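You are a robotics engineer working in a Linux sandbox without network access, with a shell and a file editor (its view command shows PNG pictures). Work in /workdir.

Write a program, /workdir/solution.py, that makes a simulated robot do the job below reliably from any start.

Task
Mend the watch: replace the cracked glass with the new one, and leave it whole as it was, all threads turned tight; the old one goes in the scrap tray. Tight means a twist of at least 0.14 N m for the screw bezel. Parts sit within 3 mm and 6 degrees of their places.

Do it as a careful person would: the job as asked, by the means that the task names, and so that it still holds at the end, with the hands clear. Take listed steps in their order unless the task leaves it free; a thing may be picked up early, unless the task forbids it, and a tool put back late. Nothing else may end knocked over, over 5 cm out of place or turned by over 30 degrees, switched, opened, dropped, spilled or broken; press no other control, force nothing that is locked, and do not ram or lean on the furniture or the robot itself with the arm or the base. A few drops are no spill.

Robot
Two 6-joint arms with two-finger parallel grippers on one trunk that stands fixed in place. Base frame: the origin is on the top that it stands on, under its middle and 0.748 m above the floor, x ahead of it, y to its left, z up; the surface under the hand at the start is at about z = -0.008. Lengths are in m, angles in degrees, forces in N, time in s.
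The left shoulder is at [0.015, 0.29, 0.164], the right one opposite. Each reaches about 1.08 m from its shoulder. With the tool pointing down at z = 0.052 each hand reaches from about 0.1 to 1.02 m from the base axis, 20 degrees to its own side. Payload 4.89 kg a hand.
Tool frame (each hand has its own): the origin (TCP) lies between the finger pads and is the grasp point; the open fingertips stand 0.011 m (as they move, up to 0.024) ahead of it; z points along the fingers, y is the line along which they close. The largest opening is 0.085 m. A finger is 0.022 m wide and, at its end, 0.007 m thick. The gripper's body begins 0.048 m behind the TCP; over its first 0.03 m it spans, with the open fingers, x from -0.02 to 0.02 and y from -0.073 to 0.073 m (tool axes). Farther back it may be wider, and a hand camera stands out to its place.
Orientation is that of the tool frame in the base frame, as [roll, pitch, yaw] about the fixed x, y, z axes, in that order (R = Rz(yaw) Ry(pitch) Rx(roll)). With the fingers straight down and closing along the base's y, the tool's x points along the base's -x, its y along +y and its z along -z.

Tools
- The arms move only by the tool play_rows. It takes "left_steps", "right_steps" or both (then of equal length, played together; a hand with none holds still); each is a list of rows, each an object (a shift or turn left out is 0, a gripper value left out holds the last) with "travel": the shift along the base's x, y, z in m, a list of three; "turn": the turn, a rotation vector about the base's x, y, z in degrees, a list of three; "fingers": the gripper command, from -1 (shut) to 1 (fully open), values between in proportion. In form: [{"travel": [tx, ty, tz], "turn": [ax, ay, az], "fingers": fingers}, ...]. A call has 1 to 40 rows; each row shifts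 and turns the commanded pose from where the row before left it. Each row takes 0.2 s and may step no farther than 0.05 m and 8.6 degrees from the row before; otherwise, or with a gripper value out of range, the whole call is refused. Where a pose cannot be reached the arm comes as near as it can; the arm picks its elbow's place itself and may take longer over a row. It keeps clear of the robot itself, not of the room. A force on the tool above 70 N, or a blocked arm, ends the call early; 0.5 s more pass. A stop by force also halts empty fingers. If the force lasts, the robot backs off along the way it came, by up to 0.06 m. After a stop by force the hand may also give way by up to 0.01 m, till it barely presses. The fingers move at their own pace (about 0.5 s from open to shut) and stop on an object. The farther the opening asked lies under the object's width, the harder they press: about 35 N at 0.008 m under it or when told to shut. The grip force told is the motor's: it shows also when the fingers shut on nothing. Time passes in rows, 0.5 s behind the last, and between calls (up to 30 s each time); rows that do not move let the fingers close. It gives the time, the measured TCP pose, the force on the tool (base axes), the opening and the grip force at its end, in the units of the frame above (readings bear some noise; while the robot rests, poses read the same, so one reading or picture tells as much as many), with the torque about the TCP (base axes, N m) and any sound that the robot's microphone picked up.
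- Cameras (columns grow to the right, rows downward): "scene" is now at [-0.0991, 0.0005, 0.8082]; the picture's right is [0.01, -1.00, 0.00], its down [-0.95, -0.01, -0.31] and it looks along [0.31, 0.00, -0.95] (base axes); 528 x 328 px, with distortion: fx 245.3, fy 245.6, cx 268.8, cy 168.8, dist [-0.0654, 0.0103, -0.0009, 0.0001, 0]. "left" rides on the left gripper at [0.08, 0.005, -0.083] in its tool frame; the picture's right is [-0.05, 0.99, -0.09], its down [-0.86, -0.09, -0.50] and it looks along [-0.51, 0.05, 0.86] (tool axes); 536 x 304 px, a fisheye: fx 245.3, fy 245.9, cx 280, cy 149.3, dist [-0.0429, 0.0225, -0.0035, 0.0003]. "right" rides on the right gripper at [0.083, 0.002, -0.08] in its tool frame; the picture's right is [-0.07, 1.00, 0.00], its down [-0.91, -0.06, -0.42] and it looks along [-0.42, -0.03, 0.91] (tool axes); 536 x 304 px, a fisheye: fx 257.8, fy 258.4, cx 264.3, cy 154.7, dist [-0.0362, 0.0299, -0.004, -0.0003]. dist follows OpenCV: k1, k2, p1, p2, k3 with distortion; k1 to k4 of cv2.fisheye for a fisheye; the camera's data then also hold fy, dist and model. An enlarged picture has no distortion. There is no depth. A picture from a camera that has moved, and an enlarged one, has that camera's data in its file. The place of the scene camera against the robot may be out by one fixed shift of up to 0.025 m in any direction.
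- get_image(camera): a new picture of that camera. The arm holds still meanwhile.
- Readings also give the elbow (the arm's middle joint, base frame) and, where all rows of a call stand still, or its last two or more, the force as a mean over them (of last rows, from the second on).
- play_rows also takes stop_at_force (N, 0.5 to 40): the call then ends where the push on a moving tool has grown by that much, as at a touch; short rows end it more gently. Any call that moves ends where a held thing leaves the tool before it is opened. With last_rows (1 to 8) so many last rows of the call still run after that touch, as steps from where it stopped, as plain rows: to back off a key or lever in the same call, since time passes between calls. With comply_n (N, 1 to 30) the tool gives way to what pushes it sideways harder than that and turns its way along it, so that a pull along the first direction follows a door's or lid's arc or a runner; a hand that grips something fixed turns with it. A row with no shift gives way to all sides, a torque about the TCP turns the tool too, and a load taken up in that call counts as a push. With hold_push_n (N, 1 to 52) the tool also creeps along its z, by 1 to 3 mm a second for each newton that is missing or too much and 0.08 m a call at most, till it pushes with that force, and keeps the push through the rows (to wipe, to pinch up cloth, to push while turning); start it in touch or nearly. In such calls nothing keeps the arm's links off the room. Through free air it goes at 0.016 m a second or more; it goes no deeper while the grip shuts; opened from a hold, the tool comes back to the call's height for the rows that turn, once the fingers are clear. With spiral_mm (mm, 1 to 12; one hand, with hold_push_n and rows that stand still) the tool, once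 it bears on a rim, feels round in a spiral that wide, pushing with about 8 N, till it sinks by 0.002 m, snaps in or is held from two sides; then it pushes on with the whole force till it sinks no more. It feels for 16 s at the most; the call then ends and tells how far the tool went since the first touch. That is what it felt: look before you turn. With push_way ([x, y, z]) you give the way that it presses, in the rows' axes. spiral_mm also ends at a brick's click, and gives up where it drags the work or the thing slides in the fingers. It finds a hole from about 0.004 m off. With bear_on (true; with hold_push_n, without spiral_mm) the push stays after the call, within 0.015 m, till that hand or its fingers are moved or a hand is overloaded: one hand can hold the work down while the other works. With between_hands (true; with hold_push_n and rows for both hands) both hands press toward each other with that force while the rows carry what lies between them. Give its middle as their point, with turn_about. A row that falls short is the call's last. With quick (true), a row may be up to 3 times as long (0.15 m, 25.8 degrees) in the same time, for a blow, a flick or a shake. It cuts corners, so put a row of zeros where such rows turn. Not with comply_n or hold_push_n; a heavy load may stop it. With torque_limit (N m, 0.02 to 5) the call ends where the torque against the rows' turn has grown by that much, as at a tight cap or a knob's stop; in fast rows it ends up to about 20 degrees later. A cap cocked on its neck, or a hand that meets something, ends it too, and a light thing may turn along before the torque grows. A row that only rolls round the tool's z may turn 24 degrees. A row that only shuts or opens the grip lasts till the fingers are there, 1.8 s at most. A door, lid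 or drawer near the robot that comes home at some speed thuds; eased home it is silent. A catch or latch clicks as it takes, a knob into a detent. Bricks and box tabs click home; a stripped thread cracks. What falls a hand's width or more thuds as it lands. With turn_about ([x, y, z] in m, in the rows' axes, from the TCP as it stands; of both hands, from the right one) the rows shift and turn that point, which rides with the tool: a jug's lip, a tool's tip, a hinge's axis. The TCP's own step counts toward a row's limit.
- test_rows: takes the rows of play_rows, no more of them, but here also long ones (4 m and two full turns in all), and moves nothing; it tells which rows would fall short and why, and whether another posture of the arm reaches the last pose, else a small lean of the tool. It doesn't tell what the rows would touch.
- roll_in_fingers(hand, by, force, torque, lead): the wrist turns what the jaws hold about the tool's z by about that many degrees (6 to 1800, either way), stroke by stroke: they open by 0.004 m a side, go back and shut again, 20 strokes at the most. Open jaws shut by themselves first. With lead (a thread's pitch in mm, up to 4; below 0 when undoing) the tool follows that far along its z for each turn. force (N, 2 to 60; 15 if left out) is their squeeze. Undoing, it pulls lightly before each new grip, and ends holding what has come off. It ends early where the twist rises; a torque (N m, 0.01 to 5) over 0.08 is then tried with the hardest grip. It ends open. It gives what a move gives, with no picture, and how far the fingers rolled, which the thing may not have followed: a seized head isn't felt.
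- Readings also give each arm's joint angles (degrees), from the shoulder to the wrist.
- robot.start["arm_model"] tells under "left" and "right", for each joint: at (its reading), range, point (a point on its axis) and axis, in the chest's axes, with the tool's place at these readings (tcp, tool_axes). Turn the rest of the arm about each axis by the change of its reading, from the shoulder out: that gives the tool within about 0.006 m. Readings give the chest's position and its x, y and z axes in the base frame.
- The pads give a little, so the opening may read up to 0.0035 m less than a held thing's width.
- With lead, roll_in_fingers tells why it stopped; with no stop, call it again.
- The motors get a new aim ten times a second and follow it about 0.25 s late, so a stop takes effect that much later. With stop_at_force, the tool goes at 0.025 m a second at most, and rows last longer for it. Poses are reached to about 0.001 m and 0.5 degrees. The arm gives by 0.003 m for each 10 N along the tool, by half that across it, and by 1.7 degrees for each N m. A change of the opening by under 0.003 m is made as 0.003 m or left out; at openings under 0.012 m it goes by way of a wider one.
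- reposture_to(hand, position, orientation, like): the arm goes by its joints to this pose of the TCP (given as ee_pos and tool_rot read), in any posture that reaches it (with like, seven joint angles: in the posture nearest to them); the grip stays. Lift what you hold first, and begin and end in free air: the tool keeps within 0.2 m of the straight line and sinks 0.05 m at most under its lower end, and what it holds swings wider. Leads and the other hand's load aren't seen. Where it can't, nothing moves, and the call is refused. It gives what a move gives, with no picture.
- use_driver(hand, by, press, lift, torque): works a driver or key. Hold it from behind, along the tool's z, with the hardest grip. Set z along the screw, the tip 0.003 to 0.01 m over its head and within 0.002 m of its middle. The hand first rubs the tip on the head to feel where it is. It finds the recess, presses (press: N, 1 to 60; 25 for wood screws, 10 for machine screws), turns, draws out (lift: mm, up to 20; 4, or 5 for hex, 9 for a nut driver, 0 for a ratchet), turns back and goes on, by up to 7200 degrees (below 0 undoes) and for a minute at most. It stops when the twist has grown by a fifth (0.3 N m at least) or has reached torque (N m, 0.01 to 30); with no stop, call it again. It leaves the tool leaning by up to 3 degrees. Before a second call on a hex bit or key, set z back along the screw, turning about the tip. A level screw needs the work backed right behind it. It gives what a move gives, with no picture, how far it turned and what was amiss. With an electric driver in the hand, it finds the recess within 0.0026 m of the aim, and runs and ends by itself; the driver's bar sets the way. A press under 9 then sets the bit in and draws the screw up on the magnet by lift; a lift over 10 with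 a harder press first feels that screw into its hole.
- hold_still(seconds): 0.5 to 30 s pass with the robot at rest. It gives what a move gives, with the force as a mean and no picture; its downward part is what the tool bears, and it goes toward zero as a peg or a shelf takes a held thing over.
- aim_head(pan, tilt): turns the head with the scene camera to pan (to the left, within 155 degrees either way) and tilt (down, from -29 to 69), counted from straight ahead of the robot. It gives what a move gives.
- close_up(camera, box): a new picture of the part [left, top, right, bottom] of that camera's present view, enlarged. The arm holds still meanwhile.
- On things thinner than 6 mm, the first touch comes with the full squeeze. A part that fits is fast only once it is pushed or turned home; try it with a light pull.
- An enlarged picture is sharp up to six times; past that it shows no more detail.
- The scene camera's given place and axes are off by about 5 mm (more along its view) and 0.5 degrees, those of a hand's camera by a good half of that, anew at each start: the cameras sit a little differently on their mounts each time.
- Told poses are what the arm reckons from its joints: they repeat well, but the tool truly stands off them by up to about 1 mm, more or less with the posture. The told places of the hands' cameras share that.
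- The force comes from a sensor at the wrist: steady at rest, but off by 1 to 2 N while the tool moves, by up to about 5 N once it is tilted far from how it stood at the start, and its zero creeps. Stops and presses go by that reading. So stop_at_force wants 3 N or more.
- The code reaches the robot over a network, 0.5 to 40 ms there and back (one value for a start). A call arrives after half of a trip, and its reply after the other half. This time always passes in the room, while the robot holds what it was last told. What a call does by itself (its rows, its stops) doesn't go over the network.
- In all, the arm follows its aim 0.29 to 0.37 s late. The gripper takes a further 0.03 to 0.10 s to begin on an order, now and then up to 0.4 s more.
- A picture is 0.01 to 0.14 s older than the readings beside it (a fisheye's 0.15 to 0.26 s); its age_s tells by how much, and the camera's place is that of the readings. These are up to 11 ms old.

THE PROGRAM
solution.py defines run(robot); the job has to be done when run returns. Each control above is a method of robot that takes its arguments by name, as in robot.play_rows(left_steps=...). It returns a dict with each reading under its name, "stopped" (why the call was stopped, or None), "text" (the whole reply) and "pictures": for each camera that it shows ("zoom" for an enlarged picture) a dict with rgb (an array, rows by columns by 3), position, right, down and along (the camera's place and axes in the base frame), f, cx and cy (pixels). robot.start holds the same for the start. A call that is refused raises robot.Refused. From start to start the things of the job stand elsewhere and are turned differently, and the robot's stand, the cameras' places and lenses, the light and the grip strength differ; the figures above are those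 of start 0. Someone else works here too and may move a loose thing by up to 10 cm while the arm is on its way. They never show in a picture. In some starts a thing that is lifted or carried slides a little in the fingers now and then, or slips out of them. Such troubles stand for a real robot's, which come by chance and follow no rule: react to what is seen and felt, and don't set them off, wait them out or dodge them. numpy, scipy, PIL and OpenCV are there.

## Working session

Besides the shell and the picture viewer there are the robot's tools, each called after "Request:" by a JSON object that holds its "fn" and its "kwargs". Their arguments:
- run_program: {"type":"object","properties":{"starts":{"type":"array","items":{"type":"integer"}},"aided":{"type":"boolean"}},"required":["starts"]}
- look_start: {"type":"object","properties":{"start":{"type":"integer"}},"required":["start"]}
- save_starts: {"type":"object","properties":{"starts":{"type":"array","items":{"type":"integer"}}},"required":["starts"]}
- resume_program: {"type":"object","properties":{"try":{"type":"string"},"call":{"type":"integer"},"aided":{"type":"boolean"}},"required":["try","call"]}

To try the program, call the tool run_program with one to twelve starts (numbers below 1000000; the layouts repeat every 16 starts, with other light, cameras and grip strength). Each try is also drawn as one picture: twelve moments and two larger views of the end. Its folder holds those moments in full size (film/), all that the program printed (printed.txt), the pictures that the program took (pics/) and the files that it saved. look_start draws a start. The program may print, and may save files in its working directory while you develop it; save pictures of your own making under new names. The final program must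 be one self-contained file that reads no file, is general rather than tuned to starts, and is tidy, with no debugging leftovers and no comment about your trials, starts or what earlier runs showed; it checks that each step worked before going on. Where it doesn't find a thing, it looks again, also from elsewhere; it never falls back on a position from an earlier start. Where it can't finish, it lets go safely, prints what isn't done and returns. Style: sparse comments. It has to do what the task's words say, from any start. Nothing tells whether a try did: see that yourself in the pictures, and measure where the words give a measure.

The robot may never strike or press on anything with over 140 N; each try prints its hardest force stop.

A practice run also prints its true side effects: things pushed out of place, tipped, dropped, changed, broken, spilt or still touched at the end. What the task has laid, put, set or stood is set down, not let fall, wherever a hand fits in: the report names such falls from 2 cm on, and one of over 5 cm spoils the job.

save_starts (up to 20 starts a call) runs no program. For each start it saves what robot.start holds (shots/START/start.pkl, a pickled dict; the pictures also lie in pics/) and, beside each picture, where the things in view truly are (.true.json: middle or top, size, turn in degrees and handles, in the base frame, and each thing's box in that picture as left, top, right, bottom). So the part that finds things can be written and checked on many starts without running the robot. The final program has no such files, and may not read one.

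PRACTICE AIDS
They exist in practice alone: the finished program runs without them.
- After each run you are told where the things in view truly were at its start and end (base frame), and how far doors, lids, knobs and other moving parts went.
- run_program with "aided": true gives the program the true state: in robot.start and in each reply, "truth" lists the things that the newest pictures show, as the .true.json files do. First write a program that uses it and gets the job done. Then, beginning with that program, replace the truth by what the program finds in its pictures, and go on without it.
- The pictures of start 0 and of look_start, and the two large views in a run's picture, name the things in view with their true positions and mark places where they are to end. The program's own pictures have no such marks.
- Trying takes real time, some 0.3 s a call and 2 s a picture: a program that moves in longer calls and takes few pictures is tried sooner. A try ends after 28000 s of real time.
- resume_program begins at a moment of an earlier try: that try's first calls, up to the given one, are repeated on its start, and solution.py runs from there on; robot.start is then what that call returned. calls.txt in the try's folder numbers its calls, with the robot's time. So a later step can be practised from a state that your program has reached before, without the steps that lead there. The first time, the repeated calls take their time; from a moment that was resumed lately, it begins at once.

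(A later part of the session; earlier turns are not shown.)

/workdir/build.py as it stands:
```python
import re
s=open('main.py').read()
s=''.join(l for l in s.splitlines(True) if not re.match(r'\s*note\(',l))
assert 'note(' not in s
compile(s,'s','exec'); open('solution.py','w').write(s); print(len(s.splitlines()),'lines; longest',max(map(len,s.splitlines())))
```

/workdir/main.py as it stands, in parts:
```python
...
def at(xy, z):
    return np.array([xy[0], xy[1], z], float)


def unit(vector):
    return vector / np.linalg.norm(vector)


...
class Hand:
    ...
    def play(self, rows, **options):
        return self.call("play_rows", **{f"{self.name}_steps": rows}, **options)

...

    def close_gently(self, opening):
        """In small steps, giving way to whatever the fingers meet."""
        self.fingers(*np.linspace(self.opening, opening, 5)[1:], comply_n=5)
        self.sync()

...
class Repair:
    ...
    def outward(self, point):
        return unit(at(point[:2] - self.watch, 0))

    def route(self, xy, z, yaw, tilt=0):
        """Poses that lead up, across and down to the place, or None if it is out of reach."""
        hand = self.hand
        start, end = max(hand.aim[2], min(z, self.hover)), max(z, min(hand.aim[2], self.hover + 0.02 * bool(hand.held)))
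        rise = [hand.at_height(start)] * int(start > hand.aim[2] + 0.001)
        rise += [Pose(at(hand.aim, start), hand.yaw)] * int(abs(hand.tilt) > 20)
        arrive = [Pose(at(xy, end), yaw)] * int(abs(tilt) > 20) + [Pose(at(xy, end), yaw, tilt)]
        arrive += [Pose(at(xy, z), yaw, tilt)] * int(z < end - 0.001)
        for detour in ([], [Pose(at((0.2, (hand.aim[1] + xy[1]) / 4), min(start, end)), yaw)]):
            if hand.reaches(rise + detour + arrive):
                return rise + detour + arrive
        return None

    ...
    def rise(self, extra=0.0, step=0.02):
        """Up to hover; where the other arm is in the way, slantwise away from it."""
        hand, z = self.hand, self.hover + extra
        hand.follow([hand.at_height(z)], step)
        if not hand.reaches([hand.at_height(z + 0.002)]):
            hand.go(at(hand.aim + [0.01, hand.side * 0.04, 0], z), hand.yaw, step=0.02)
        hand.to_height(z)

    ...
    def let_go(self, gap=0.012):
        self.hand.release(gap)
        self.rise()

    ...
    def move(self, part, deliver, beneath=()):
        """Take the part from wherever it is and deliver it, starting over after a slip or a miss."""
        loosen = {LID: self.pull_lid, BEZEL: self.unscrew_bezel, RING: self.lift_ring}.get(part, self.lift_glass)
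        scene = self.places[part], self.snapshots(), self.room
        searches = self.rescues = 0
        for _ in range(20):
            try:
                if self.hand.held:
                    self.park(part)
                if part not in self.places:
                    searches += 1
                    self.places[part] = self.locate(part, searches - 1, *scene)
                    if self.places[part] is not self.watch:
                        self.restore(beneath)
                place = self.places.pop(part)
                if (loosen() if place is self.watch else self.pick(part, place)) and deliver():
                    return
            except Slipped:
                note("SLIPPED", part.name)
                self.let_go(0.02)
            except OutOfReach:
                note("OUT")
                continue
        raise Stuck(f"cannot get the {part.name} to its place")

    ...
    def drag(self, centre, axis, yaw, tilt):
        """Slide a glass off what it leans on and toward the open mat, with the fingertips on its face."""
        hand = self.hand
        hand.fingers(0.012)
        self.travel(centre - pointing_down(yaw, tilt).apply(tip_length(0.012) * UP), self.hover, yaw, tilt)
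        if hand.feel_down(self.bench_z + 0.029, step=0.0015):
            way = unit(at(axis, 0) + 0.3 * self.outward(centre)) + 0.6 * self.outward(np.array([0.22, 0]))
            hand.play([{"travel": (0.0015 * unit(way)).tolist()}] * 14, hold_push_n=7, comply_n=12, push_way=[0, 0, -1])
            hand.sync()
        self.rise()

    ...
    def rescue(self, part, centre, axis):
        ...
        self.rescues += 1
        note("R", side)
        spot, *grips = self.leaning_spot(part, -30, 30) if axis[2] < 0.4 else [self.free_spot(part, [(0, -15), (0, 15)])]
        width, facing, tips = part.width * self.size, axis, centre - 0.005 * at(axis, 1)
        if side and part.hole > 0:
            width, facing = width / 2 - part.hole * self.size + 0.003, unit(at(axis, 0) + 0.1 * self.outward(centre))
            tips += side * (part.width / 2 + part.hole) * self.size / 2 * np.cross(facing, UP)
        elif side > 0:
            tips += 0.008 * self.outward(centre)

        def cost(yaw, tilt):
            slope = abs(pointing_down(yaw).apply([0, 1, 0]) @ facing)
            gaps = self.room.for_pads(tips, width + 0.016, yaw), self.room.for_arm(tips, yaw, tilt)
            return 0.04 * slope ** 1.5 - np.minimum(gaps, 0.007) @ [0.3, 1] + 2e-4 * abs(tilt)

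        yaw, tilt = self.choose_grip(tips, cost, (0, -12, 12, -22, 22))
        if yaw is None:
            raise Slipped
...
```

```bash
cd /workdir && python build.py && cp main.py main_v9c.py; f=runs/088_start6305/trace.txt; for n in $(grep -n "passed its limit" $f | cut -d: -f1); do sed -n "$((n-7)),$((n+3))p" $f | sed -E 's/[a-z_\/<>]*move\/(locate\/)?(rescue\/)?//' | cut -c1-200; echo --; done; grep "## fallen ring" $f | head -3; tail -1 $f; echo == 6217;  grep -E "## fallen lid|seize stopped|> watch lid" runs/088_start6217/trace.txt | head -42 | cut -c1-70 | paste - - - | tr -s ' '; echo == 6214; grep -E "## fallen new|drag play \{'hold|> new" runs/088_start6214/trace.txt | sed -E 's/[a-z_\/<>]*move\/(locate\/)?(rescue\/)?//' | tail -26 | head -14 | cut -c1-120
```

```text
1179 lines; longest 133
803 seize play {'stop_at_force': 4.0} t958 l [148.0, 76.9, 38.8] [-179.9, 0.2, 15.0] F [1.0, -0.5, 1.4] Tz 0.01 op 66.2 0.2 STOP 
    ## seize stopped 4.4
804 seize play  t959 l [147.9, 77.1, 42.9] [179.9, -0.3, 15.0] F [0.6, -0.1, -0.1] Tz 0.02 op 66.2 0.1  
805 seize play {'comply_n': 5} t961 l [147.9, 77.1, 42.8] [179.9, -0.3, 15.0] F [0.7, -0.1, -0.2] Tz 0.02 op 51.4 0.0  
806 seize play {'stop_at_force': 4.0} t962 l [148.1, 77.0, 42.3] [179.9, -0.2, 15.0] F [0.7, -0.1, 0.3] Tz 0.01 op 51.4 0.0 STOP 
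    ## seize stopped 7.9
807 seize play  t962 l [148.1, 77.3, 45.3] [-180.0, 0.2, 15.0] F [0.5, 0.0, -0.2] Tz 0.02 op 51.4 0.1  
808 seize play {'comply_n': 5} t964 l [148.3, 77.0, 47.7] [-179.9, 0.3, 15.1] F [0.6, 0.0, -0.2] Tz 0.03 op 36.6 0.1 STOP ['stops so far: 1, the hardest at 70 N', 'stopped in row 4 (left hand): the fo
        > sealing ring [153, 72, 17] 48 -81.0
809 seize play  t965 l [148.3, 76.9, 47.4] [-179.9, 0.3, 15.0] F [1.0, -0.1, 0.0] Tz 0.03 op 36.6 0.1  ['stops so far: 1, the hardest at 70 N']
    ## SLIPPED ring
--
    ## seize stopped 16.2
1225 seize play  t1215 l [142.3, 98.0, 53.3] [179.8, 0.0, 15.2] F [0.7, 0.3, 0.8] Tz 0.02 op 9.2 0.0  ['stops so far: 1, the hardest at 70 N']
        > sealing ring [152, 71, 19] 58 -46.0
1226 seize play {'comply_n': 5} t1217 l [142.2, 98.4, 53.3] [180.0, 0.0, 15.2] F [0.8, -0.5, 0.2] Tz 0.02 op 0.0 27.5  ['stops so far: 1, the hardest at 70 N']
        > sealing ring [153, 72, 17] 50 -62.0
1227 seize play  t1218 l [142.2, 98.3, 53.3] [180.0, 0.0, 15.2] F [0.6, -0.4, 0.3] Tz 0.03 op 0.0 28.3  ['stops so far: 1, the hardest at 70 N']
    ## SLIPPED ring
1228 let_go play  t1218 l [142.1, 98.2, 54.4] [179.9, -0.1, 15.2] F [0.4, -0.4, -0.2] Tz 0.01 op 12.9 0.1 STOP ['stops so far: 2, the hardest at 70 N', 'stopped in row 1 (left hand): the force on the 
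        > sealing ring [154, 69, 17] 49 -65.0
1229 let_go/rise play  t1220 l [142.4, 98.3, 88.0] [179.8, -0.1, 15.2] F [0.9, -0.1, -0.4] Tz 0.01 op 12.9 0.0  ['stops so far: 2, the hardest at 70 N']
        > sealing ring [155, 71, 17] 49 -60.0
--
2349 seize play {'comply_n': 5} t1906 l [148.2, 75.2, 42.8] [179.6, 0.0, 15.0] F [0.7, -0.7, -0.3] Tz 0.01 op 51.1 0.0  ['stops so far: 2, the hardest at 70 N']
2350 seize play {'stop_at_force': 4.0} t1906 l [148.4, 75.0, 42.5] [179.7, 0.0, 15.0] F [1.1, -0.7, -0.2] Tz 0.01 op 51.1 0.0 STOP ['stops so far: 2, the hardest at 70 N']
    ## seize stopped 8.2
2351 seize play  t1907 l [148.2, 75.2, 44.7] [-179.9, -0.2, 15.0] F [0.4, -0.7, -0.3] Tz 0.02 op 51.1 0.0  ['stops so far: 2, the hardest at 70 N']
2352 seize play {'comply_n': 5} t1909 l [148.6, 75.2, 47.4] [-180.0, -0.1, 15.0] F [-0.5, 1.2, 6.1] Tz 0.01 op 39.6 19.7  ['stops so far: 2, the hardest at 70 N']
        > sealing ring [152, 76, 17] 48 -33.0
2353 seize play  t1910 l [148.6, 75.2, 47.4] [-180.0, -0.1, 15.0] F [-0.4, 1.1, 6.2] Tz 0.0 op 39.6 18.9  ['stops so far: 2, the hardest at 70 N']
2354 seize play {'stop_at_force': 6} t1910 l [148.6, 75.3, 47.2] [-180.0, -0.1, 15.0] F [0.6, -0.5, 0.1] Tz 0.01 op 32.9 0.0 STOP ['stops so far: 3, the hardest at 70 N', 'stopped in row 2 (left hand)
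        > sealing ring [153, 72, 17] 48 -40.0
    ## SLIPPED ring
2355 let_go play  t1912 l [148.6, 75.3, 47.2] [-180.0, -0.1, 15.0] F [0.4, -0.6, 0.1] Tz 0.02 op 52.9 0.1  ['stops so far: 3, the hardest at 70 N']
--
    ## fallen ring 1.06 [152.  78.  18.] [0.74 0.25 0.63]
    ## fallen ring 1.04 [153.  72.  17.] [ 0.69 -0.33  0.64]
    ## fallen ring 1.1 [150.  86.  20.] [ 0.8  -0.4   0.46]
watch [0.10551685 0.07596789] top 0.04738540340383777 bench -0.0024145965961622287 size 0.057663652764092244
== 6217
 > watch lid [196, 131, 34] 0 -97.0	 > watch lid [196, 131, 51] 0 -97.0	 > watch lid [196, 131, 54] 0 -97.0
 > watch lid [218, 101, 53] 0 -97.0	 > watch lid [219, 76, 32] 89 178.0	 > watch lid [253, 106, 14] 39 -139.0
 ## fallen lid 0.97 [253. 104. 15.] [ 0.36 -0.57 0.74]	 ## seize stopped 2.7	 > watch lid [251, 104, 15] 39 -145.0
 > watch lid [252, 106, 14] 39 -140.0	 ## fallen lid 0.97 [254. 105. 14.] [ 0.42 -0.49 0.76]	 ## seize stopped 21.8
 > watch lid [251, 107, 14] 39 -141.0	 ## seize stopped 20.0	 ## fallen lid 0.96 [252. 105. 15.] [ 0.38 -0.57 0.73]
 ## seize stopped 18.6	 > watch lid [250, 111, 13] 36 -139.0	 ## seize stopped 15.9
 ## fallen lid 0.96 [252. 110. 14.] [ 0.49 -0.45 0.75]	 > watch lid [254, 109, 16] 47 -157.0	 > watch lid [253, 116, 13] 36 -132.0
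 ## fallen lid 0.97 [254. 115. 15.] [ 0.61 -0.23 0.76]	 > watch lid [252, 117, 13] 36 -133.0	 ## seize stopped 19.4
 > watch lid [251, 116, 13] 36 -136.0	 ## seize stopped 17.5	 > watch lid [252, 118, 13] 37 -134.0
 ## fallen lid 0.97 [253. 118. 16.] [ 0.62 -0.27 0.73]	 > watch lid [252, 119, 13] 36 -134.0	 ## seize stopped 15.9
 > watch lid [252, 120, 13] 36 -128.0	 ## seize stopped 16.2	 > watch lid [252, 119, 13] 36 -128.0
 ## fallen lid 0.96 [254. 118. 14.] [ 0.62 -0.17 0.76]	 ## seize stopped 3.5	 > watch lid [253, 123, 14] 37 -122.0
 > watch lid [253, 121, 13] 36 -125.0	 ## fallen lid 0.95 [254. 121. 14.] [ 0.64 -0.17 0.75]	 > watch lid [252, 121, 13] 36 -126.0
 ## seize stopped 19.2	 > watch lid [252, 121, 13] 37 -130.0	 ## seize stopped 18.0
== 6214
        > new glass [50, -215, 10] 12 -26.0
        > new glass [50, -214, 6] 0 -27.0
        > new glass [50, -213, 6] 0 -27.0
        > new glass [50, -214, 52] 0 -27.0
        > new glass [82, 80, 51] 0 -27.0
        > new glass [25, 67, 6] 0 2.0
    ## fallen new glass 0.79 [27. 66.  7.] [ 0.03 -0.06  1.  ]
        > new glass [26, 67, 6] 0 1.0
    ## fallen new glass 0.83 [28. 66.  7.] [ 0.01 -0.07  1.  ]
    ## fallen new glass 0.8 [29. 66.  7.] [-0.03 -0.07  1.  ]
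1366 drag play {'hold_push_n': 7, 'comply_n': 12, 'push_way': [0, 0, -1]} t1277 l [27.8, 62.9, 36.9] [-179.8, 11.5, 75.1
        > new glass [25, 63, 6] 0 1.0
    ## fallen new glass 0.86 [28. 63.  7.] [ 0.04 -0.04  1.  ]
    ## fallen new glass 0.85 [28. 63.  6.] [ 0.03 -0.03  1.  ]
```

```bash
cd /workdir && python - <<'E'
s=open('main.py').read()
def rep(a,b):
    global s
    assert s.count(a)==1,a
    s=s.replace(a,b)
s=s.replace('close_gently','ease_fingers')
rep('''                self.let_go(0.02)
            except OutOfReach:''','''                self.hand.held = None
                self.hand.ease_fingers(self.hand.opening + 0.016)
                self.rise()
            except OutOfReach:''')
rep('''            tips += 0.008 * self.outward(centre)
''','''            tips += 0.008 * self.open_side(centre, axis)
''')
rep('''            way = unit(at(axis, 0) + 0.3 * self.outward(centre)) + 0.6 * self.outward(np.array([0.22, 0]))
            hand.play([{"travel": (0.0015 * unit(way)).tolist()}] * 14, hold_push_n=7, comply_n=12, push_way=[0, 0, -1])
''','''            step = 0.0015 * self.open_side(centre, axis)
            hand.play([{"travel": step.tolist()}] * 14, hold_push_n=7, comply_n=12, push_way=[0, 0, -1])
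''')
rep('''        """Slide a glass off what it leans on and toward the open mat, with the fingertips on its face."""''','''        """Slide a glass clear, with the fingertips on its face."""''')
rep('''    def route(self, xy, z, yaw, tilt=0):''','''    def open_side(self, centre, axis):
        """The way off what a part leans on, bent toward the middle of the mat."""
        return unit(at(axis, 0) + 0.25 * self.outward(centre) + 0.4 * unit(at([0.22, 0] - centre[:2], 0)))

    def route(self, xy, z, yaw, tilt=0):''')
open('main.py','w').write(s)
E
python build.py && cp solution.py final_v9.py && cp main.py main_v9.py && (python -m pyflakes solution.py 2>&1 | head)
```

```text
1185 lines; longest 133
python3.13: No module named pyflakes
```

Request:
{"fn": "run_program", "kwargs": {"starts": [7008,7009,7010,7011,7012,7013,7014,7016,7017,7018,7019,7020]}}

```text
start 7008: the program ran to its end; ended at 873 s after 546 calls; force stops 0; side effects: none; picture: runs/089_start7008/film.png
truly, at the start (base frame, m): new glass middle [0.167, 0.01, -0.003], turned -59.0 degrees; watch lid middle [0.097, 0.059, 0.033], turned -84.0 degrees; cracked glass middle [0.097, 0.059, 0.032], turned -84.0 degrees; scrap tray top [0.119, -0.2, -0.005], turned -163.0 degrees; leaflet middle [0.437, -0.044, 0.126], turned -95.0 degrees
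truly, at the end (base frame, m): new glass middle [0.096, 0.059, 0.032], turned -59.0 degrees; sealing ring middle [0.097, 0.059, 0.031], turned -56.0 degrees; screw bezel middle [0.097, 0.059, 0.031], turned -72.0 degrees; watch lid middle [0.097, 0.059, 0.033], turned -84.0 degrees; cracked glass middle [0.118, -0.203, 0.001], turned 34.0 degrees; scrap tray top [0.119, -0.2, -0.005], turned -163.0 degrees; scrap tray middle [0.119, -0.2, 0.0], turned -163.0 degrees; leaflet middle [0.437, -0.044, 0.126], turned -95.0 degrees; white frame middle [0.3, -0.97, 0.012], turned -84.0 degrees; lens rest middle [0.408, -0.959, 0.002], turned -84.0 degrees; frame rest middle [0.298, -0.971, -0.001], turned -84.0 degrees
The watch is mended.

start 7009: the program ran to its end; ended at 934 s after 868 calls; force stops 0; side effects: none; picture: runs/089_start7009/film.png
truly, at the start (base frame, m): new glass middle [0.066, 0.176, 0.004], turned -165.0 degrees; watch lid middle [0.106, 0.076, 0.041], turned -89.0 degrees; cracked glass middle [0.106, 0.076, 0.039], turned -89.0 degrees; scrap tray top [0.12, -0.207, 0.002], turned -96.0 degrees; leaflet middle [0.365, -0.05, 0.129], turned -86.0 degrees
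truly, at the end (base frame, m): new glass middle [0.105, 0.076, 0.039], turned -135.0 degrees; sealing ring middle [0.105, 0.076, 0.038], turned 56.0 degrees; screw bezel middle [0.106, 0.076, 0.039], turned -55.0 degrees; watch lid middle [0.106, 0.076, 0.041], turned -88.0 degrees; cracked glass middle [0.124, -0.204, 0.008], turned -89.0 degrees; scrap tray top [0.12, -0.207, 0.002], turned -96.0 degrees; leaflet middle [0.365, -0.05, 0.129], turned -86.0 degrees; scrap tray middle [0.12, -0.207, 0.007], turned -96.0 degrees; lens rest middle [0.333, -0.964, 0.007], turned -89.0 degrees; white frame middle [0.225, -0.967, 0.02], turned -89.0 degrees; frame rest middle [0.223, -0.967, 0.006], turned -89.0 degrees
The watch is mended.

start 7010: the program ran to its end; ended at 868 s after 571 calls; force stops 0; side effects: none; picture: runs/089_start7010/film.png
truly, at the start (base frame, m): new glass middle [0.11, -0.012, 0.005], turned 168.0 degrees; watch lid middle [0.164, 0.111, 0.04], turned -88.0 degrees; cracked glass middle [0.164, 0.111, 0.039], turned -88.0 degrees; scrap tray top [0.184, -0.187, 0.003], turned -105.0 degrees; leaflet middle [0.432, 0.18, 0.138], turned -105.0 degrees
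truly, at the end (base frame, m): new glass middle [0.164, 0.111, 0.039], turned 168.0 degrees; sealing ring middle [0.164, 0.111, 0.038], turned -44.0 degrees; screw bezel middle [0.164, 0.111, 0.038], turned -111.0 degrees; watch lid middle [0.164, 0.111, 0.04], turned -88.0 degrees; cracked glass middle [0.186, -0.184, 0.009], turned -50.0 degrees; scrap tray top [0.184, -0.187, 0.003], turned -105.0 degrees; leaflet middle [0.432, 0.18, 0.138], turned -105.0 degrees; scrap tray middle [0.184, -0.187, 0.009], turned -105.0 degrees; white frame middle [0.296, -0.929, 0.019], turned -88.0 degrees; lens rest middle [0.404, -0.926, 0.009], turned -88.0 degrees; frame rest middle [0.294, -0.93, 0.006], turned -88.0 degrees
The watch is mended.

start 7011: the program ran to its end; ended at 823 s after 533 calls; force stops 0; side effects: none; picture: runs/089_start7011/film.png
truly, at the start (base frame, m): new glass middle [0.274, -0.037, -0.004], turned 148.0 degrees; watch lid middle [0.165, 0.156, 0.031], turned -88.0 degrees; scrap tray top [0.191, -0.131, -0.006], turned -82.0 degrees; leaflet middle [0.524, 0.114, 0.133], turned -73.0 degrees
truly, at the end (base frame, m): new glass middle [0.165, 0.156, 0.03], turned 148.0 degrees; sealing ring middle [0.165, 0.156, 0.029], turned -53.0 degrees; screw bezel middle [0.165, 0.156, 0.029], turned -93.0 degrees; watch lid middle [0.165, 0.156, 0.031], turned -87.0 degrees; cracked glass middle [0.193, -0.129, -0.001], turned -65.0 degrees; scrap tray top [0.191, -0.131, -0.006], turned -82.0 degrees; scrap tray middle [0.191, -0.131, -0.001], turned -82.0 degrees; leaflet middle [0.524, 0.114, 0.133], turned -73.0 degrees; white frame middle [0.3, -0.885, 0.011], turned -88.0 degrees; lens rest middle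 [0.408, -0.881, 0.0], turned -88.0 degrees; frame rest middle [0.298, -0.885, -0.002], turned -88.0 degrees
The watch is mended.

start 7012: the program ran to its end; ended at 867 s after 567 calls; force stops 0; side effects: none; picture: runs/089_start7012/film.png
truly, at the start (base frame, m): new glass middle [0.21, 0.168, -0.001], turned -158.0 degrees; watch lid middle [0.191, 0.055, 0.038], turned -95.0 degrees; scrap tray top [0.167, -0.139, -0.003], turned 146.0 degrees; leaflet middle [0.452, -0.083, 0.136], turned -81.0 degrees
truly, at the end (base frame, m): new glass middle [0.192, 0.055, 0.037], turned -156.0 degrees; sealing ring middle [0.191, 0.055, 0.035], turned -60.0 degrees; screw bezel middle [0.191, 0.055, 0.036], turned 89.0 degrees; watch lid middle [0.191, 0.055, 0.038], turned -96.0 degrees; cracked glass middle [0.17, -0.137, 0.003], turned -29.0 degrees; scrap tray top [0.167, -0.139, -0.003], turned 146.0 degrees; scrap tray middle [0.167, -0.139, 0.002], turned 146.0 degrees; leaflet middle [0.452, -0.083, 0.136], turned -81.0 degrees; lens rest middle [0.297, -1.005, 0.002], turned -95.0 degrees; white frame middle [0.19, -0.995, 0.013], turned -95.0 degrees
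The watch is mended.

start 7013: the program ran to its end; ended at 881 s after 549 calls; force stops 0; side effects: none; picture: runs/089_start7013/film.png
truly, at the start (base frame, m): new glass middle [0.267, 0.049, -0.001], turned 111.0 degrees; sealing ring middle [0.163, 0.142, 0.032], turned -84.0 degrees; watch lid middle [0.163, 0.142, 0.034], turned -84.0 degrees; cracked glass middle [0.163, 0.142, 0.033], turned -84.0 degrees; scrap tray top [0.216, -0.125, -0.002], turned -84.0 degrees; leaflet middle [0.437, 0.209, 0.135], turned -80.0 degrees; scrap tray middle [0.216, -0.125, 0.002], turned -84.0 degrees
truly, at the end (base frame, m): new glass middle [0.163, 0.142, 0.033], turned 110.0 degrees; sealing ring middle [0.163, 0.142, 0.032], turned -48.0 degrees; screw bezel middle [0.163, 0.142, 0.032], turned -4.0 degrees; watch lid middle [0.163, 0.142, 0.034], turned -84.0 degrees; cracked glass middle [0.216, -0.123, 0.003], turned -60.0 degrees; scrap tray top [0.216, -0.125, -0.002], turned -84.0 degrees; leaflet middle [0.437, 0.209, 0.135], turned -80.0 degrees; scrap tray middle [0.216, -0.125, 0.002], turned -84.0 degrees; white frame middle [0.363, -0.887, 0.015], turned -84.0 degrees; frame rest middle [0.361, -0.887, 0.002], turned -84.0 degrees; lens rest middle [0.471, -0.877, 0.004], turned -84.0 degrees
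The watch is mended.

start 7014: the program ran to its end; ended at 817 s after 562 calls; force stops 0; side effects: none; picture: runs/089_start7014/film.png
truly, at the start (base frame, m): new glass middle [0.165, 0.071, 0.006], turned -9.0 degrees; watch lid middle [0.094, 0.115, 0.042], turned -97.0 degrees; cracked glass middle [0.094, 0.115, 0.041], turned -97.0 degrees; scrap tray top [0.115, -0.11, 0.004], turned 30.0 degrees; leaflet middle [0.38, 0.096, 0.136], turned -108.0 degrees
truly, at the end (base frame, m): new glass middle [0.094, 0.115, 0.041], turned -9.0 degrees; sealing ring middle [0.094, 0.115, 0.04], turned -79.0 degrees; screw bezel middle [0.094, 0.115, 0.04], turned -83.0 degrees; watch lid middle [0.094, 0.115, 0.042], turned -97.0 degrees; cracked glass middle [0.119, -0.107, 0.01], turned -125.0 degrees; scrap tray top [0.115, -0.11, 0.004], turned 30.0 degrees; scrap tray middle [0.115, -0.11, 0.009], turned 30.0 degrees; leaflet middle [0.38, 0.096, 0.136], turned -108.0 degrees; lens rest middle [0.179, -0.946, 0.009], turned -97.0 degrees
The watch is mended.

start 7016: the program ran to its end; ended at 781 s after 522 calls; force stops 0; side effects: none; picture: runs/089_start7016/film.png
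truly, at the start (base frame, m): new glass middle [0.137, 0.003, -0.001], turned 32.0 degrees; watch lid middle [0.136, 0.148, 0.038], turned -84.0 degrees; cracked glass middle [0.136, 0.148, 0.037], turned -84.0 degrees; scrap tray top [0.178, -0.148, -0.002], turned -93.0 degrees; leaflet middle [0.416, 0.049, 0.116], turned -69.0 degrees
truly, at the end (base frame, m): new glass middle [0.136, 0.149, 0.037], turned 33.0 degrees; sealing ring middle [0.136, 0.148, 0.035], turned -83.0 degrees; screw bezel middle [0.136, 0.148, 0.036], turned -8.0 degrees; watch lid middle [0.136, 0.148, 0.038], turned -83.0 degrees; cracked glass middle [0.179, -0.146, 0.004], turned -74.0 degrees; scrap tray top [0.178, -0.148, -0.002], turned -93.0 degrees; leaflet middle [0.416, 0.049, 0.116], turned -69.0 degrees; scrap tray middle [0.178, -0.148, 0.003], turned -93.0 degrees; white frame middle [0.35, -0.879, 0.015], turned -84.0 degrees; frame rest middle [0.348, -0.879, 0.001], turned -84.0 degrees; lens rest middle [0.458, -0.867, 0.003], turned -84.0 degrees
The watch is mended.

start 7017: the program ran to its end; ended at 903 s after 542 calls; force stops 0; side effects: none; picture: runs/089_start7017/film.png
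truly, at the start (base frame, m): new glass middle [0.284, -0.009, -0.004], turned -99.0 degrees; sealing ring middle [0.196, 0.131, 0.031], turned -97.0 degrees; watch lid middle [0.196, 0.131, 0.034], turned -97.0 degrees; cracked glass middle [0.196, 0.131, 0.033], turned -97.0 degrees; scrap tray top [0.17, -0.138, -0.006], turned -92.0 degrees; leaflet middle [0.551, -0.034, 0.134], turned -90.0 degrees
truly, at the end (base frame, m): new glass middle [0.197, 0.131, 0.033], turned -99.0 degrees; sealing ring middle [0.196, 0.131, 0.031], turned -62.0 degrees; screw bezel middle [0.196, 0.131, 0.032], turned -20.0 degrees; watch lid middle [0.196, 0.131, 0.034], turned -98.0 degrees; cracked glass middle [0.173, -0.135, 0.0], turned -64.0 degrees; scrap tray top [0.17, -0.138, -0.006], turned -92.0 degrees; scrap tray middle [0.17, -0.138, -0.001], turned -92.0 degrees; leaflet middle [0.551, -0.034, 0.134], turned -90.0 degrees; lens rest middle [0.28, -0.931, 0.0], turned -97.0 degrees; white frame middle [0.173, -0.918, 0.011], turned -97.0 degrees; frame rest middle [0.171, -0.918, -0.002], turned -97.0 degrees
The watch is mended.

start 7018: the program ran to its end; ended at 849 s after 536 calls; force stops 0; side effects: none; picture: runs/089_start7018/film.png
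truly, at the start (base frame, m): new glass middle [0.194, 0.026, 0.0], turned 10.0 degrees; watch lid middle [0.154, 0.125, 0.037], turned -92.0 degrees; cracked glass middle [0.154, 0.125, 0.036], turned -92.0 degrees; scrap tray top [0.12, -0.18, -0.001], turned -109.0 degrees; leaflet middle [0.481, 0.082, 0.135], turned -88.0 degrees
truly, at the end (base frame, m): new glass middle [0.154, 0.125, 0.036], turned 9.0 degrees; sealing ring middle [0.154, 0.125, 0.035], turned -54.0 degrees; screw bezel middle [0.154, 0.125, 0.035], turned 69.0 degrees; watch lid middle [0.154, 0.125, 0.037], turned -92.0 degrees; cracked glass middle [0.124, -0.176, 0.004], turned -58.0 degrees; scrap tray top [0.12, -0.18, -0.001], turned -109.0 degrees; leaflet middle [0.481, 0.082, 0.135], turned -88.0 degrees; scrap tray middle [0.12, -0.18, 0.004], turned -109.0 degrees; lens rest middle [0.324, -0.926, 0.004], turned -92.0 degrees; white frame middle [0.216, -0.922, 0.015], turned -92.0 degrees; frame rest middle [0.214, -0.922, 0.002], turned -92.0 degrees
The watch is mended.

start 7019: the program ran to its end; ended at 883 s after 549 calls; force stops 0; side effects: none; picture: runs/089_start7019/film.png
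truly, at the start (base frame, m): new glass middle [0.257, 0.044, 0.004], turned 126.0 degrees; watch lid middle [0.204, -0.07, 0.038], turned 97.0 degrees; cracked glass middle [0.204, -0.07, 0.037], turned 97.0 degrees; scrap tray top [0.163, 0.232, 0.002], turned 91.0 degrees
truly, at the end (base frame, m): new glass middle [0.205, -0.07, 0.037], turned 127.0 degrees; sealing ring middle [0.204, -0.071, 0.036], turned 133.0 degrees; screw bezel middle [0.204, -0.07, 0.036], turned -151.0 degrees; watch lid middle [0.204, -0.07, 0.038], turned 97.0 degrees; cracked glass middle [0.165, 0.227, 0.008], turned 121.0 degrees; scrap tray top [0.163, 0.232, 0.002], turned 91.0 degrees; scrap tray middle [0.163, 0.232, 0.008], turned 91.0 degrees; leaflet middle [-0.171, -0.037, 0.129], turned 95.0 degrees
The watch is mended.

start 7020: the program ran to its end; ended at 822 s after 556 calls; force stops 0; side effects: none; picture: runs/089_start7020/film.png
truly, at the start (base frame, m): new glass middle [0.262, -0.004, 0.005], turned 3.0 degrees; watch lid middle [0.167, 0.115, 0.041], turned -94.0 degrees; scrap tray top [0.168, -0.169, 0.004], turned -103.0 degrees; leaflet middle [0.454, 0.018, 0.123], turned -78.0 degrees
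truly, at the end (base frame, m): new glass middle [0.166, 0.115, 0.039], turned 3.0 degrees; sealing ring middle [0.166, 0.115, 0.038], turned -55.0 degrees; screw bezel middle [0.167, 0.115, 0.039], turned -7.0 degrees; watch lid middle [0.167, 0.115, 0.041], turned -94.0 degrees; cracked glass middle [0.171, -0.165, 0.009], turned -82.0 degrees; scrap tray top [0.168, -0.169, 0.004], turned -103.0 degrees; leaflet middle [0.454, 0.018, 0.123], turned -78.0 degrees; scrap tray middle [0.168, -0.169, 0.009], turned -103.0 degrees; lens rest middle [0.306, -0.94, 0.009], turned -94.0 degrees; white frame middle [0.198, -0.933, 0.02], turned -94.0 degrees; frame rest middle [0.196, -0.933, 0.007], turned -94.0 degrees
The watch is mended.
```

```bash
cd /workdir && cmp solution.py final_v9.py && echo same; cat probe.py | head -50; echo ----; cat t22.py | head -30; echo ---; for d in runs/089_*; do echo $d $(grep -c get_image $d/calls.txt) $(grep -c close_up $d/calls.txt) $(grep -c roll_in $d/calls.txt) $(grep -c play_rows $d/calls.txt) "$(grep -v '_rows$\|close_up$\|get_image$\|hold_still$' $d/calls.txt | grep -ic 'left the tool\|slip')"; done; grep -v '_rows$\|close_up$\|get_image$\|hold_still$' runs/089_start7009/calls.txt | cut -c1-150 | head -20
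```

```text
same
"""Replace the cracked glass of a pocket watch that is held in a vice."""
from collections import namedtuple

import cv2
import numpy as np
from scipy import ndimage
from scipy.optimize import differential_evolution, least_squares
from scipy.spatial.transform import Rotation

# Sizes are in lid diameters. seat: height of the part's foot on the watch, over the bench; hole: its radius; bite: fingertips
# over the foot, in m; outline, marks, underside: circles (radius, height), the last as they show when the part is upside down.
Part = namedtuple("Part", "name width height seat hole bite outline marks underside", defaults=((), ()))
LID = Part("lid", 1.0, 0.248, 0.625, 0.29, 0.003, ((0.5, 0), (0.5, 0.245)), ((0.292, 0.248), (0.335, 0.248)), ((0.465, 0.248),))
BEZEL = Part("bezel", 0.903, 0.17, 0.625, 0.375, 0.0025, ((0.452, 0), (0.452, 0.165)), ((0.37, 0.17),), ((0.37, 0), (0.452, 0.17)))
RING = Part("ring", 0.803, 0.104, 0.653, 0.365, 0.0006, ((0.402, 0), (0.402, 0.104)), ((0.373, 0.104),))
GLASS = Part("new glass", 0.718, 0.2, 0.622, -1, 0.0033, ((0.395, 0), (0.395, 0.03), (0.359, 0.165), (0.325, 0.2)))
OLD_GLASS = GLASS._replace(name="cracked glass")
WATCH_HEIGHT = LID.seat + LID.height
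ENAMEL_RADIUS = 0.313

Pose = namedtuple("Pose", "position yaw tilt", defaults=(0,))
UP = np.array([0.0, 0.0, 1.0])
ANGLES = np.linspace(0, 2 * np.pi, 72, endpoint=False)
RAYS = np.stack([np.cos(ANGLES), np.sin(ANGLES), 0 * ANGLES], -1)
FULLY_OPEN = 0.085
TIGHT = 0.2
TRAY_RIM = 0.018
VICE_HEIGHT = 0.022
BOW_REACH = 0.068


class Stuck(Exception):
    """The job cannot go on."""


class OutOfReach(Stuck):
    """The arm cannot get to a pose."""


class Slipped(Exception):
    """The part is not in the fingers, and has to be found anew."""


def at(xy, z):
    return np.array([xy[0], xy[1], z], float)


def unit(vector):
    return vector / np.linalg.norm(vector)

----
import glob,re,sys
for f in sorted(glob.glob('runs/%s/trace.txt'%sys.argv[1])):
    t=open(f).read()
    g=lambda p:[float(x) for x in re.findall(p,t)]
    F=max(max(abs(x) for x in eval(m)) for m in re.findall(r' F (\[[^\]]*\])',t))
    print(f[14:-10],'ringtries',len(re.findall(r'lift_ring/straddle play \{',t)),'glass',g(r'gauge new glass (\S+)'),'bez',g(r'gauge bezel (\S+)'),'lid',g(r'gauge lid (\S+)'),re.findall(r'snaps (.*)',t)[-1:],'F',F)
---
runs/089_start7008 10 46 5 305 0
runs/089_start7009 13 43 5 357 0
runs/089_start7010 9 51 5 317 0
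runs/089_start7011 9 46 4 298 0
runs/089_start7012 10 48 4 317 0
runs/089_start7013 9 47 5 304 0
runs/089_start7014 10 44 5 306 0
runs/089_start7016 9 44 5 287 0
runs/089_start7017 9 46 5 303 0
runs/089_start7018 9 47 4 299 0
runs/089_start7019 10 46 5 310 0
runs/089_start7020 10 49 4 305 0
155 218.9 s roll_in_fingers
164 261.8 s roll_in_fingers
774 776.4 s roll_in_fingers
781 824.3 s roll_in_fingers
788 846.1 s roll_in_fingers
```

View /workdir/runs/089_start7009/film.png

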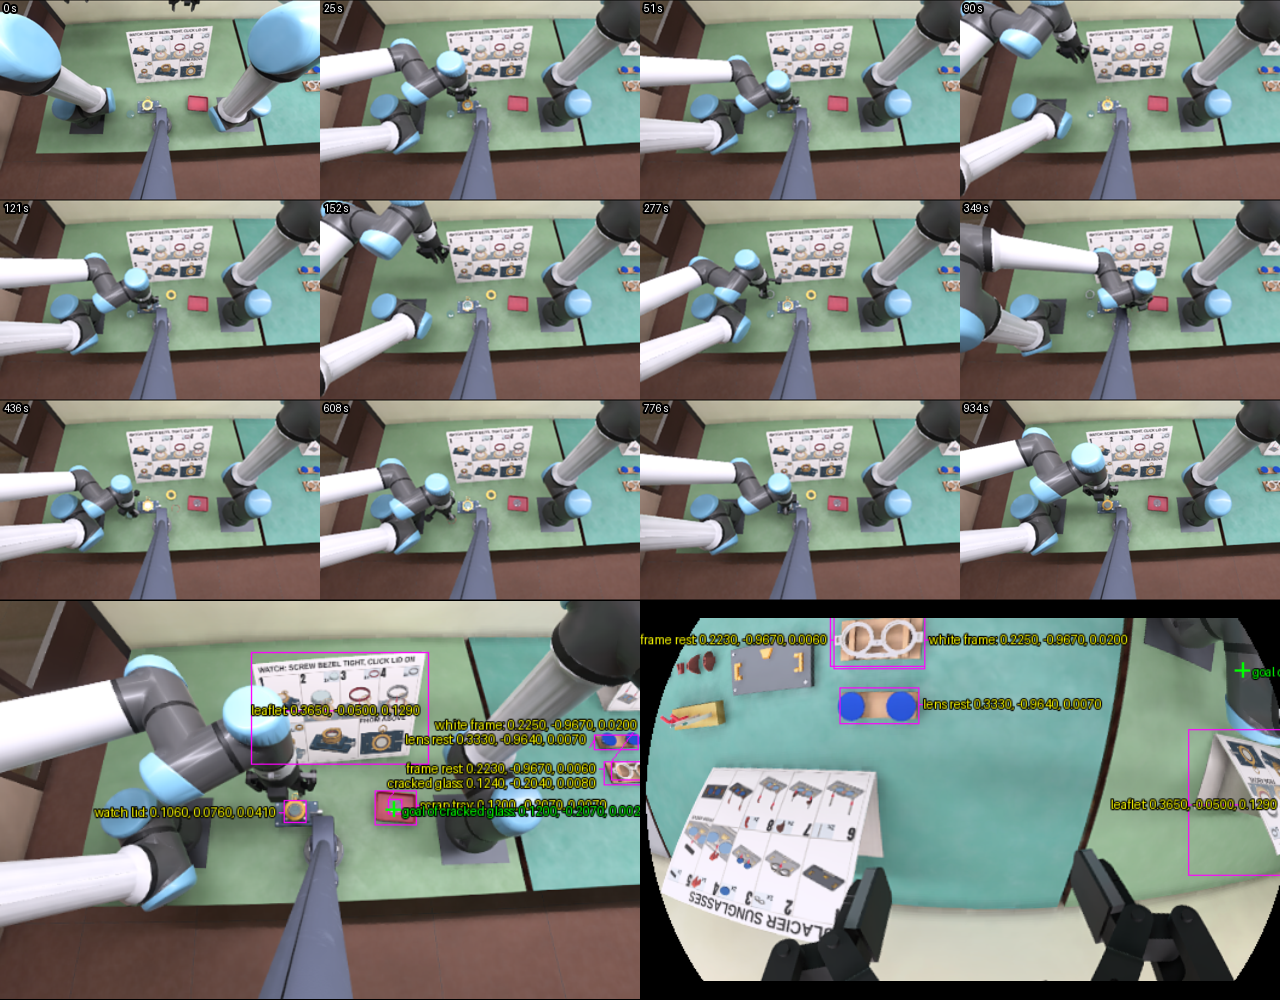

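```bash
cd /workdir && for f in $(grep -l "torque_limit\|undo" runs/07[2-7]*/solution.py); do echo $f; done; f=$(grep -l "torque_limit\|ft_torque')\|ft_torque\")" runs/07[2-7]*/solution.py | tail -1); echo $f; sed -n '/^def _experiment/,$p' $f | head -40; for d in runs/07[2-7]*; do echo $d $(wc -l < $d/solution.py) $(head -c 150 $d/printed.txt | tr '\n' ' '); done
python - <<'E'
import cv2,glob,numpy as np,os
fs=sorted(glob.glob('runs/089_start7009/pics/*.png'),key=lambda f:int(os.path.basename(f).split('_')[0]))
print(len(fs)); fs=fs[-32:-8]
ims=[]
for f in fs:
    a=cv2.resize(cv2.imread(f),(210,190)); cv2.putText(a,os.path.basename(f)[:-4],(2,12),0,0.45,(0,0,255),1); ims.append(a)
cv2.imwrite('pics/m7009.png',np.vstack([np.hstack(ims[i:i+6]) for i in range(0,24,6)]))
E
```

```text
runs/076_start5003/solution.py
runs/077_start5005/solution.py
runs/077_start5005/solution.py
runs/072_start5006 1230 The watch is mended. END [(0, -9), (1, -10), (0, -9), (0, -7)] 2
runs/073_start5006 2 stopped in row 1 (left hand): the force on the tool passed its limit at 105 N (the readings are from after the stop); the commanded pose is now the me
runs/074_start5006 2 None [0.1935, -0.1442, 0.0291] [4.4, -0.2, 10.6] 0.0347
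runs/075_start5006 1180 before [138.7 114.2 30.6] [-1.798e+02 1.000e-01 1.000e-01] [ 1.4 -0.1 1.4] 75.3 None closed [138.2 116. 35.4] [-1.787e+02 -2.000e-01 1.000e-01]
runs/076_start5003 1179 undo [(0.6, -0.25), (1.7, -0.24), (2.8, -0.24), (3.6, -0.25), (4.7, -0.23), (5.8, -0.2), (6.7, -0.22), (7.9, -0.15), (8.8, -0.2), (9.8, -0.19)]
runs/077_start5005 1179 undo [(0.9, -0.22), (2.1, -0.21), (2.8, -0.19), (4.0, -0.18), (5.0, -0.16), (6.0, -0.17), (7.0, -0.15), (8.1, -0.14), (8.9, -0.13), (10.1, -0.11)]
59
```

View /workdir/pics/m7009.png

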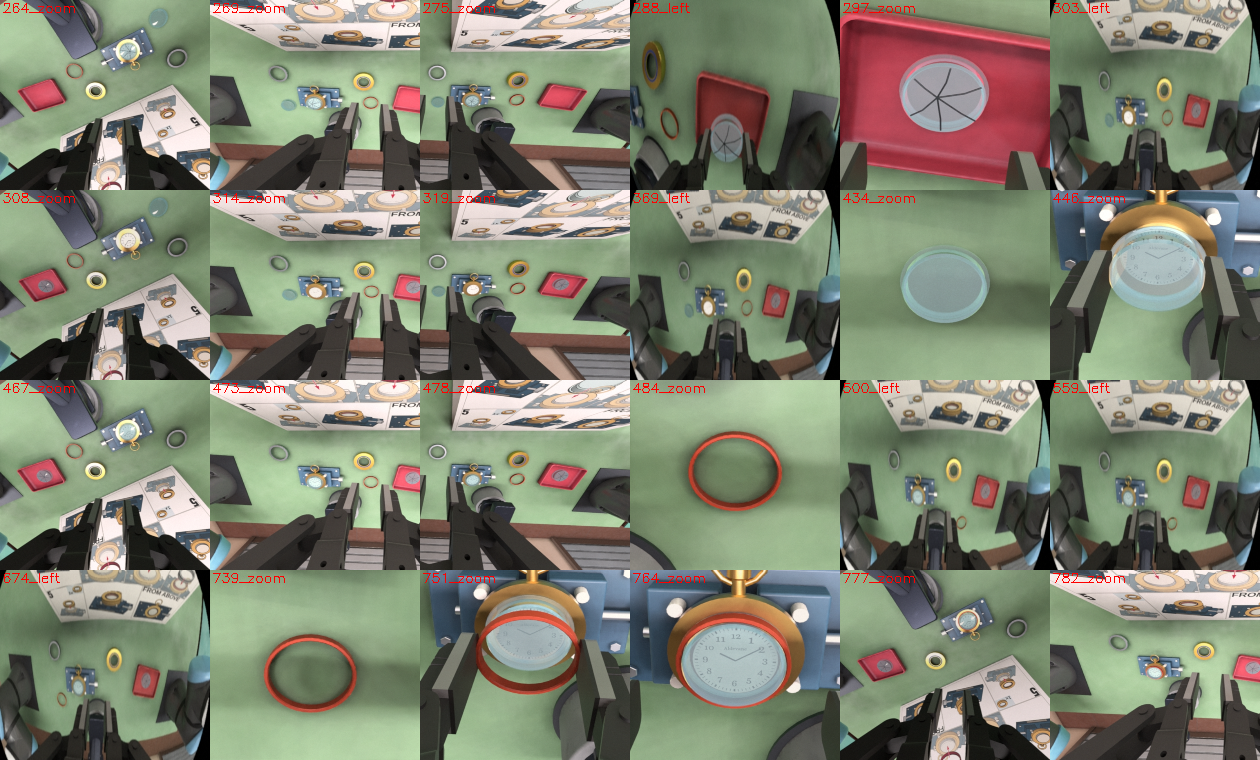

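```bash
cd /workdir && python - <<'E'
import glob
for d in sorted(glob.glob('runs/089_*')):
    s=''
    for l in open(d+'/calls.txt'):
        w=l.split()
        if len(w)>3: s+={'get_image':' G%s '%w[0],'close_up':'z','roll_in_fingers':'r'}.get(w[3],'')
    print(d[-4:],s)
E
sed -n 445,475p runs/089_start7009/calls.txt | awk '{printf "%s:%s:%s ",$1,$2,substr($4,1,4)}'; echo; tail -32 runs/077_start5005/solution.py
```

```text
7008  G14 zzzzz G53  G68  G74 zzz G129 zzzrr G181 zzzzzzzzzz G259 zzz G287  G293 z G307 zzzzzzzzzzzzzzzzrrrzzzzz
7009  G14 zzzzz G53  G68  G74 zzz G129 zzzrr G181 zzzzzz G229 zzz G257 z G271 zzz G336 zzzzzz G463  G521  G635 zzzzzzzzrrrzzzzz
7010  G14 zzzzzzzz G69  G84  G90 zzz G145 zzzrr G197 zzzzzzzzzzzz G290 zzz G318 z G332 zzzzzzzzzzzzzzzzrrrzzzzz
7011  G14 zzzzz G53  G68  G74 zzz G129 zzzrr G181 zzzzzzzzzz G259 zzz G287 z G301 zzzzzzzzzzzzzzzzrrzzzzz
7012  G14 zzzzz G53  G68  G74 zzz G129 zzzrr G181 zzzzzzzzzz G259 zzz G287 z G301 zzzzzzzzzzzzzzz G438 zzzrrzzzzz
7013  G14 zzzzz G53  G68  G74 zzz G129 zzzrr G187 zzzzzzzzzzz G268 zzz G296 z G310 zzzzzzzzzzzzzzzzrrrzzzzz
7014  G14 zzzzz G53  G68  G74 zzz G129 zzzrr G183 zzzzzz G242 zzz G270 z G284 zzzzzzzzzzzzzzz G426 zzzrrrzzzzz
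7016  G14 zzzzzzz G63  G78  G84 zzz G139 zzzrr G193 zzzzzz G241 zzz G269 z G283 zzzzzzzzzzzzzzzzrrrzzzzz
7017  G14 zzzzz G53  G68  G74 zzz G129 zzzrr G183 zzzzzzzzzz G261 zzz G289 z G303 zzzzzzzzzzzzzzzzrrrzzzzz
7018  G14 zzzzz G53  G68  G74 zzz G129 zzzrr G181 zzzzzzzzzzz G262 zzz G290 z G304 zzzzzzzzzzzzzzzzrrzzzzz
7019  G14  G26 zzzzz G61  G76  G82 zzz G137 zzzrr G189 zzzzzzzzzz G267 zzz G295 z G310 zzzzzzzzzzzzzzzzrrrzzzzz
7020  G14 zzzzzz G59  G74  G80 zzz G135 zzzrr G187 zzzzzzzzzzz G270 zzz G298 z G312 zzzzzzzzzzzzzzzzrrzzzz G511 zz
445:522.4:play 446:523.4:hold 447:523.4:clos 448:524.7:play 449:524.7:test 450:525.5:play 451:526.6:play 452:530.8:play 453:531.8:play 454:532.8:play 455:534.2:play 456:534.3:test 457:535.1:play 458:535.1:test 459:535.1:test 460:537.1:play 461:538.1:play 462:539.2:hold 463:539.2:get_ 464:540.1:play 465:540.1:test 466:542.1:play 467:543.0:play 468:545.6:play 469:546.5:play 470:546.5:test 471:547.3:play 472:547.3:test 473:547.3:test 474:547.4:test 475:547.4:test 
def run(robot):
    job = Repair(robot)
    steps = {
        "find the watch": job.find_watch,
        "measure it": job.measure_watch,
        "find the new glass": job.find_glass,
        "take off the lid": lambda: job.set_aside(LID),
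        "unscrew the bezel": job.remove_bezel,
        "take off the ring": lambda: job.set_aside(RING),
        "scrap the cracked glass": job.scrap_glass,
        "fit the new glass": job.fit_glass,
        "fit the ring": lambda: job.put_on(RING),
        "screw the bezel tight": lambda: job.put_on(BEZEL),
        "click the lid on": job.fit_lid,
    }
    try:
        for name in list(steps):
            steps[name]()
            del steps[name]
        print("The watch is mended.")
    except (Stuck, robot.Refused) as trouble:
        print(f"Stopped: {trouble}. Not done: {', '.join(steps)}.")
    finally:
        job.retire()
def note(*a): pass
def run(robot):
    r=dict(robot.start); r.setdefault('arm_model', dict(left=dict(point=[[0.06,0.42]]),right=dict(point=[[0.06,-0.42]])))
    h=Hand(robot,'left' if r['left_ee_pos'][2]<0.1 else 'right',r)
    t0=h.reading('ft_torque')[2]; h.fingers(0.02); y0=h.reading('tool_rot')[2]; out=[]
    for k in range(10):
        h.play([{'turn':[0,0,1.0]},{},{}]); out.append((round(float(h.reading('tool_rot')[2]-y0),1),round(float(h.reading('ft_torque')[2]-t0),2)))
    print('undo',out)
```

```bash
cd /workdir; p(){ echo -n "$1: "; sed -n "$2,$3p" runs/089_start$1/calls.txt | awk '{printf "%s:%s:%s ",$1,$2,substr($4,1,4)}'; echo; }; p 7012 420 438; p 7014 408 426; p 7020 493 511; grep roll runs/089_start7020/calls.txt runs/089_start7014/calls.txt
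cat final_v9.py > solution.py; tail -7 runs/077_start5005/solution.py >> solution.py; tail -8 solution.py | head -3
```

```text
7012: 420:612.7:test 421:615.2:play 422:616.2:hold 423:616.3:clos 424:617.5:play 425:617.5:test 426:618.4:play 427:619.5:play 428:624.0:play 429:624.9:play 430:626.4:play 431:626.4:test 432:627.3:play 433:627.3:test 434:627.3:test 435:629.2:play 436:630.5:play 437:631.5:hold 438:631.5:get_ 
7014: 408:545.4:hold 409:545.4:clos 410:546.6:play 411:546.6:test 412:547.4:play 413:548.4:play 414:552.8:play 415:553.8:play 416:555.8:play 417:557.4:play 418:558.2:play 419:558.2:test 420:559.0:play 421:559.0:test 422:559.0:test 423:560.9:play 424:561.9:play 425:562.9:hold 426:562.9:get_ 
7020: 493:755.0:hold 494:755.1:clos 495:755.1:test 496:757.3:play 497:758.2:play 498:759.2:hold 499:759.2:clos 500:759.2:test 501:760.5:play 502:760.5:test 503:763.0:play 504:764.0:hold 505:764.0:clos 506:764.2:test 507:764.2:test 508:766.1:play 509:767.3:play 510:768.3:hold 511:768.3:get_ 
runs/089_start7020/calls.txt:161 230.4 s roll_in_fingers
runs/089_start7020/calls.txt:170 261.1 s roll_in_fingers
runs/089_start7020/calls.txt:457 674.9 s roll_in_fingers
runs/089_start7020/calls.txt:464 721.5 s roll_in_fingers
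runs/089_start7014/calls.txt:157 224.7 s roll_in_fingers
runs/089_start7014/calls.txt:166 269.1 s roll_in_fingers
runs/089_start7014/calls.txt:468 648.8 s roll_in_fingers
runs/089_start7014/calls.txt:475 696.0 s roll_in_fingers
runs/089_start7014/calls.txt:482 726.8 s roll_in_fingers
        job.retire()
def run(robot):
    r=dict(robot.start); r.setdefault('arm_model', dict(left=dict(point=[[0.06,0.42]]),right=dict(point=[[0.06,-0.42]])))
```

Request:
{"fn": "resume_program", "kwargs": {"try": "089_start7020", "call": 464}}

```text
start 7020: the program ran to its end; ended at 736 s after 11 calls; force stops 0; side effects: hunter bezel is still touched; picture: runs/090_start7020/film.png
truly, at the start (base frame, m): new glass middle [0.262, -0.004, 0.005], turned 3.0 degrees; watch lid middle [0.167, 0.115, 0.041], turned -94.0 degrees; scrap tray top [0.168, -0.169, 0.004], turned -103.0 degrees; leaflet middle [0.454, 0.018, 0.123], turned -78.0 degrees
truly, at the end (base frame, m): screw bezel middle [0.167, 0.115, 0.039], turned 4.0 degrees; watch lid middle [0.182, -0.032, 0.007], turned -94.0 degrees; cracked glass middle [0.171, -0.165, 0.009], turned -82.0 degrees; scrap tray top [0.168, -0.169, 0.004], turned -103.0 degrees; scrap tray middle [0.168, -0.169, 0.009], turned -103.0 degrees; leaflet middle [0.454, 0.018, 0.123], turned -78.0 degrees; lens rest middle [0.306, -0.94, 0.009], turned -94.0 degrees; white frame middle [0.198, -0.933, 0.02], turned -94.0 degrees; frame rest middle [0.196, -0.933, 0.007], turned -94.0 degrees
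undo [(0.7, -0.19), (1.9, -0.19), (2.6, -0.19), (3.9, -0.18), (4.6, -0.15), (5.7, -0.15), (7.0, -0.14), (7.8, -0.13), (8.9, -0.12), (9.7, -0.11)]
```

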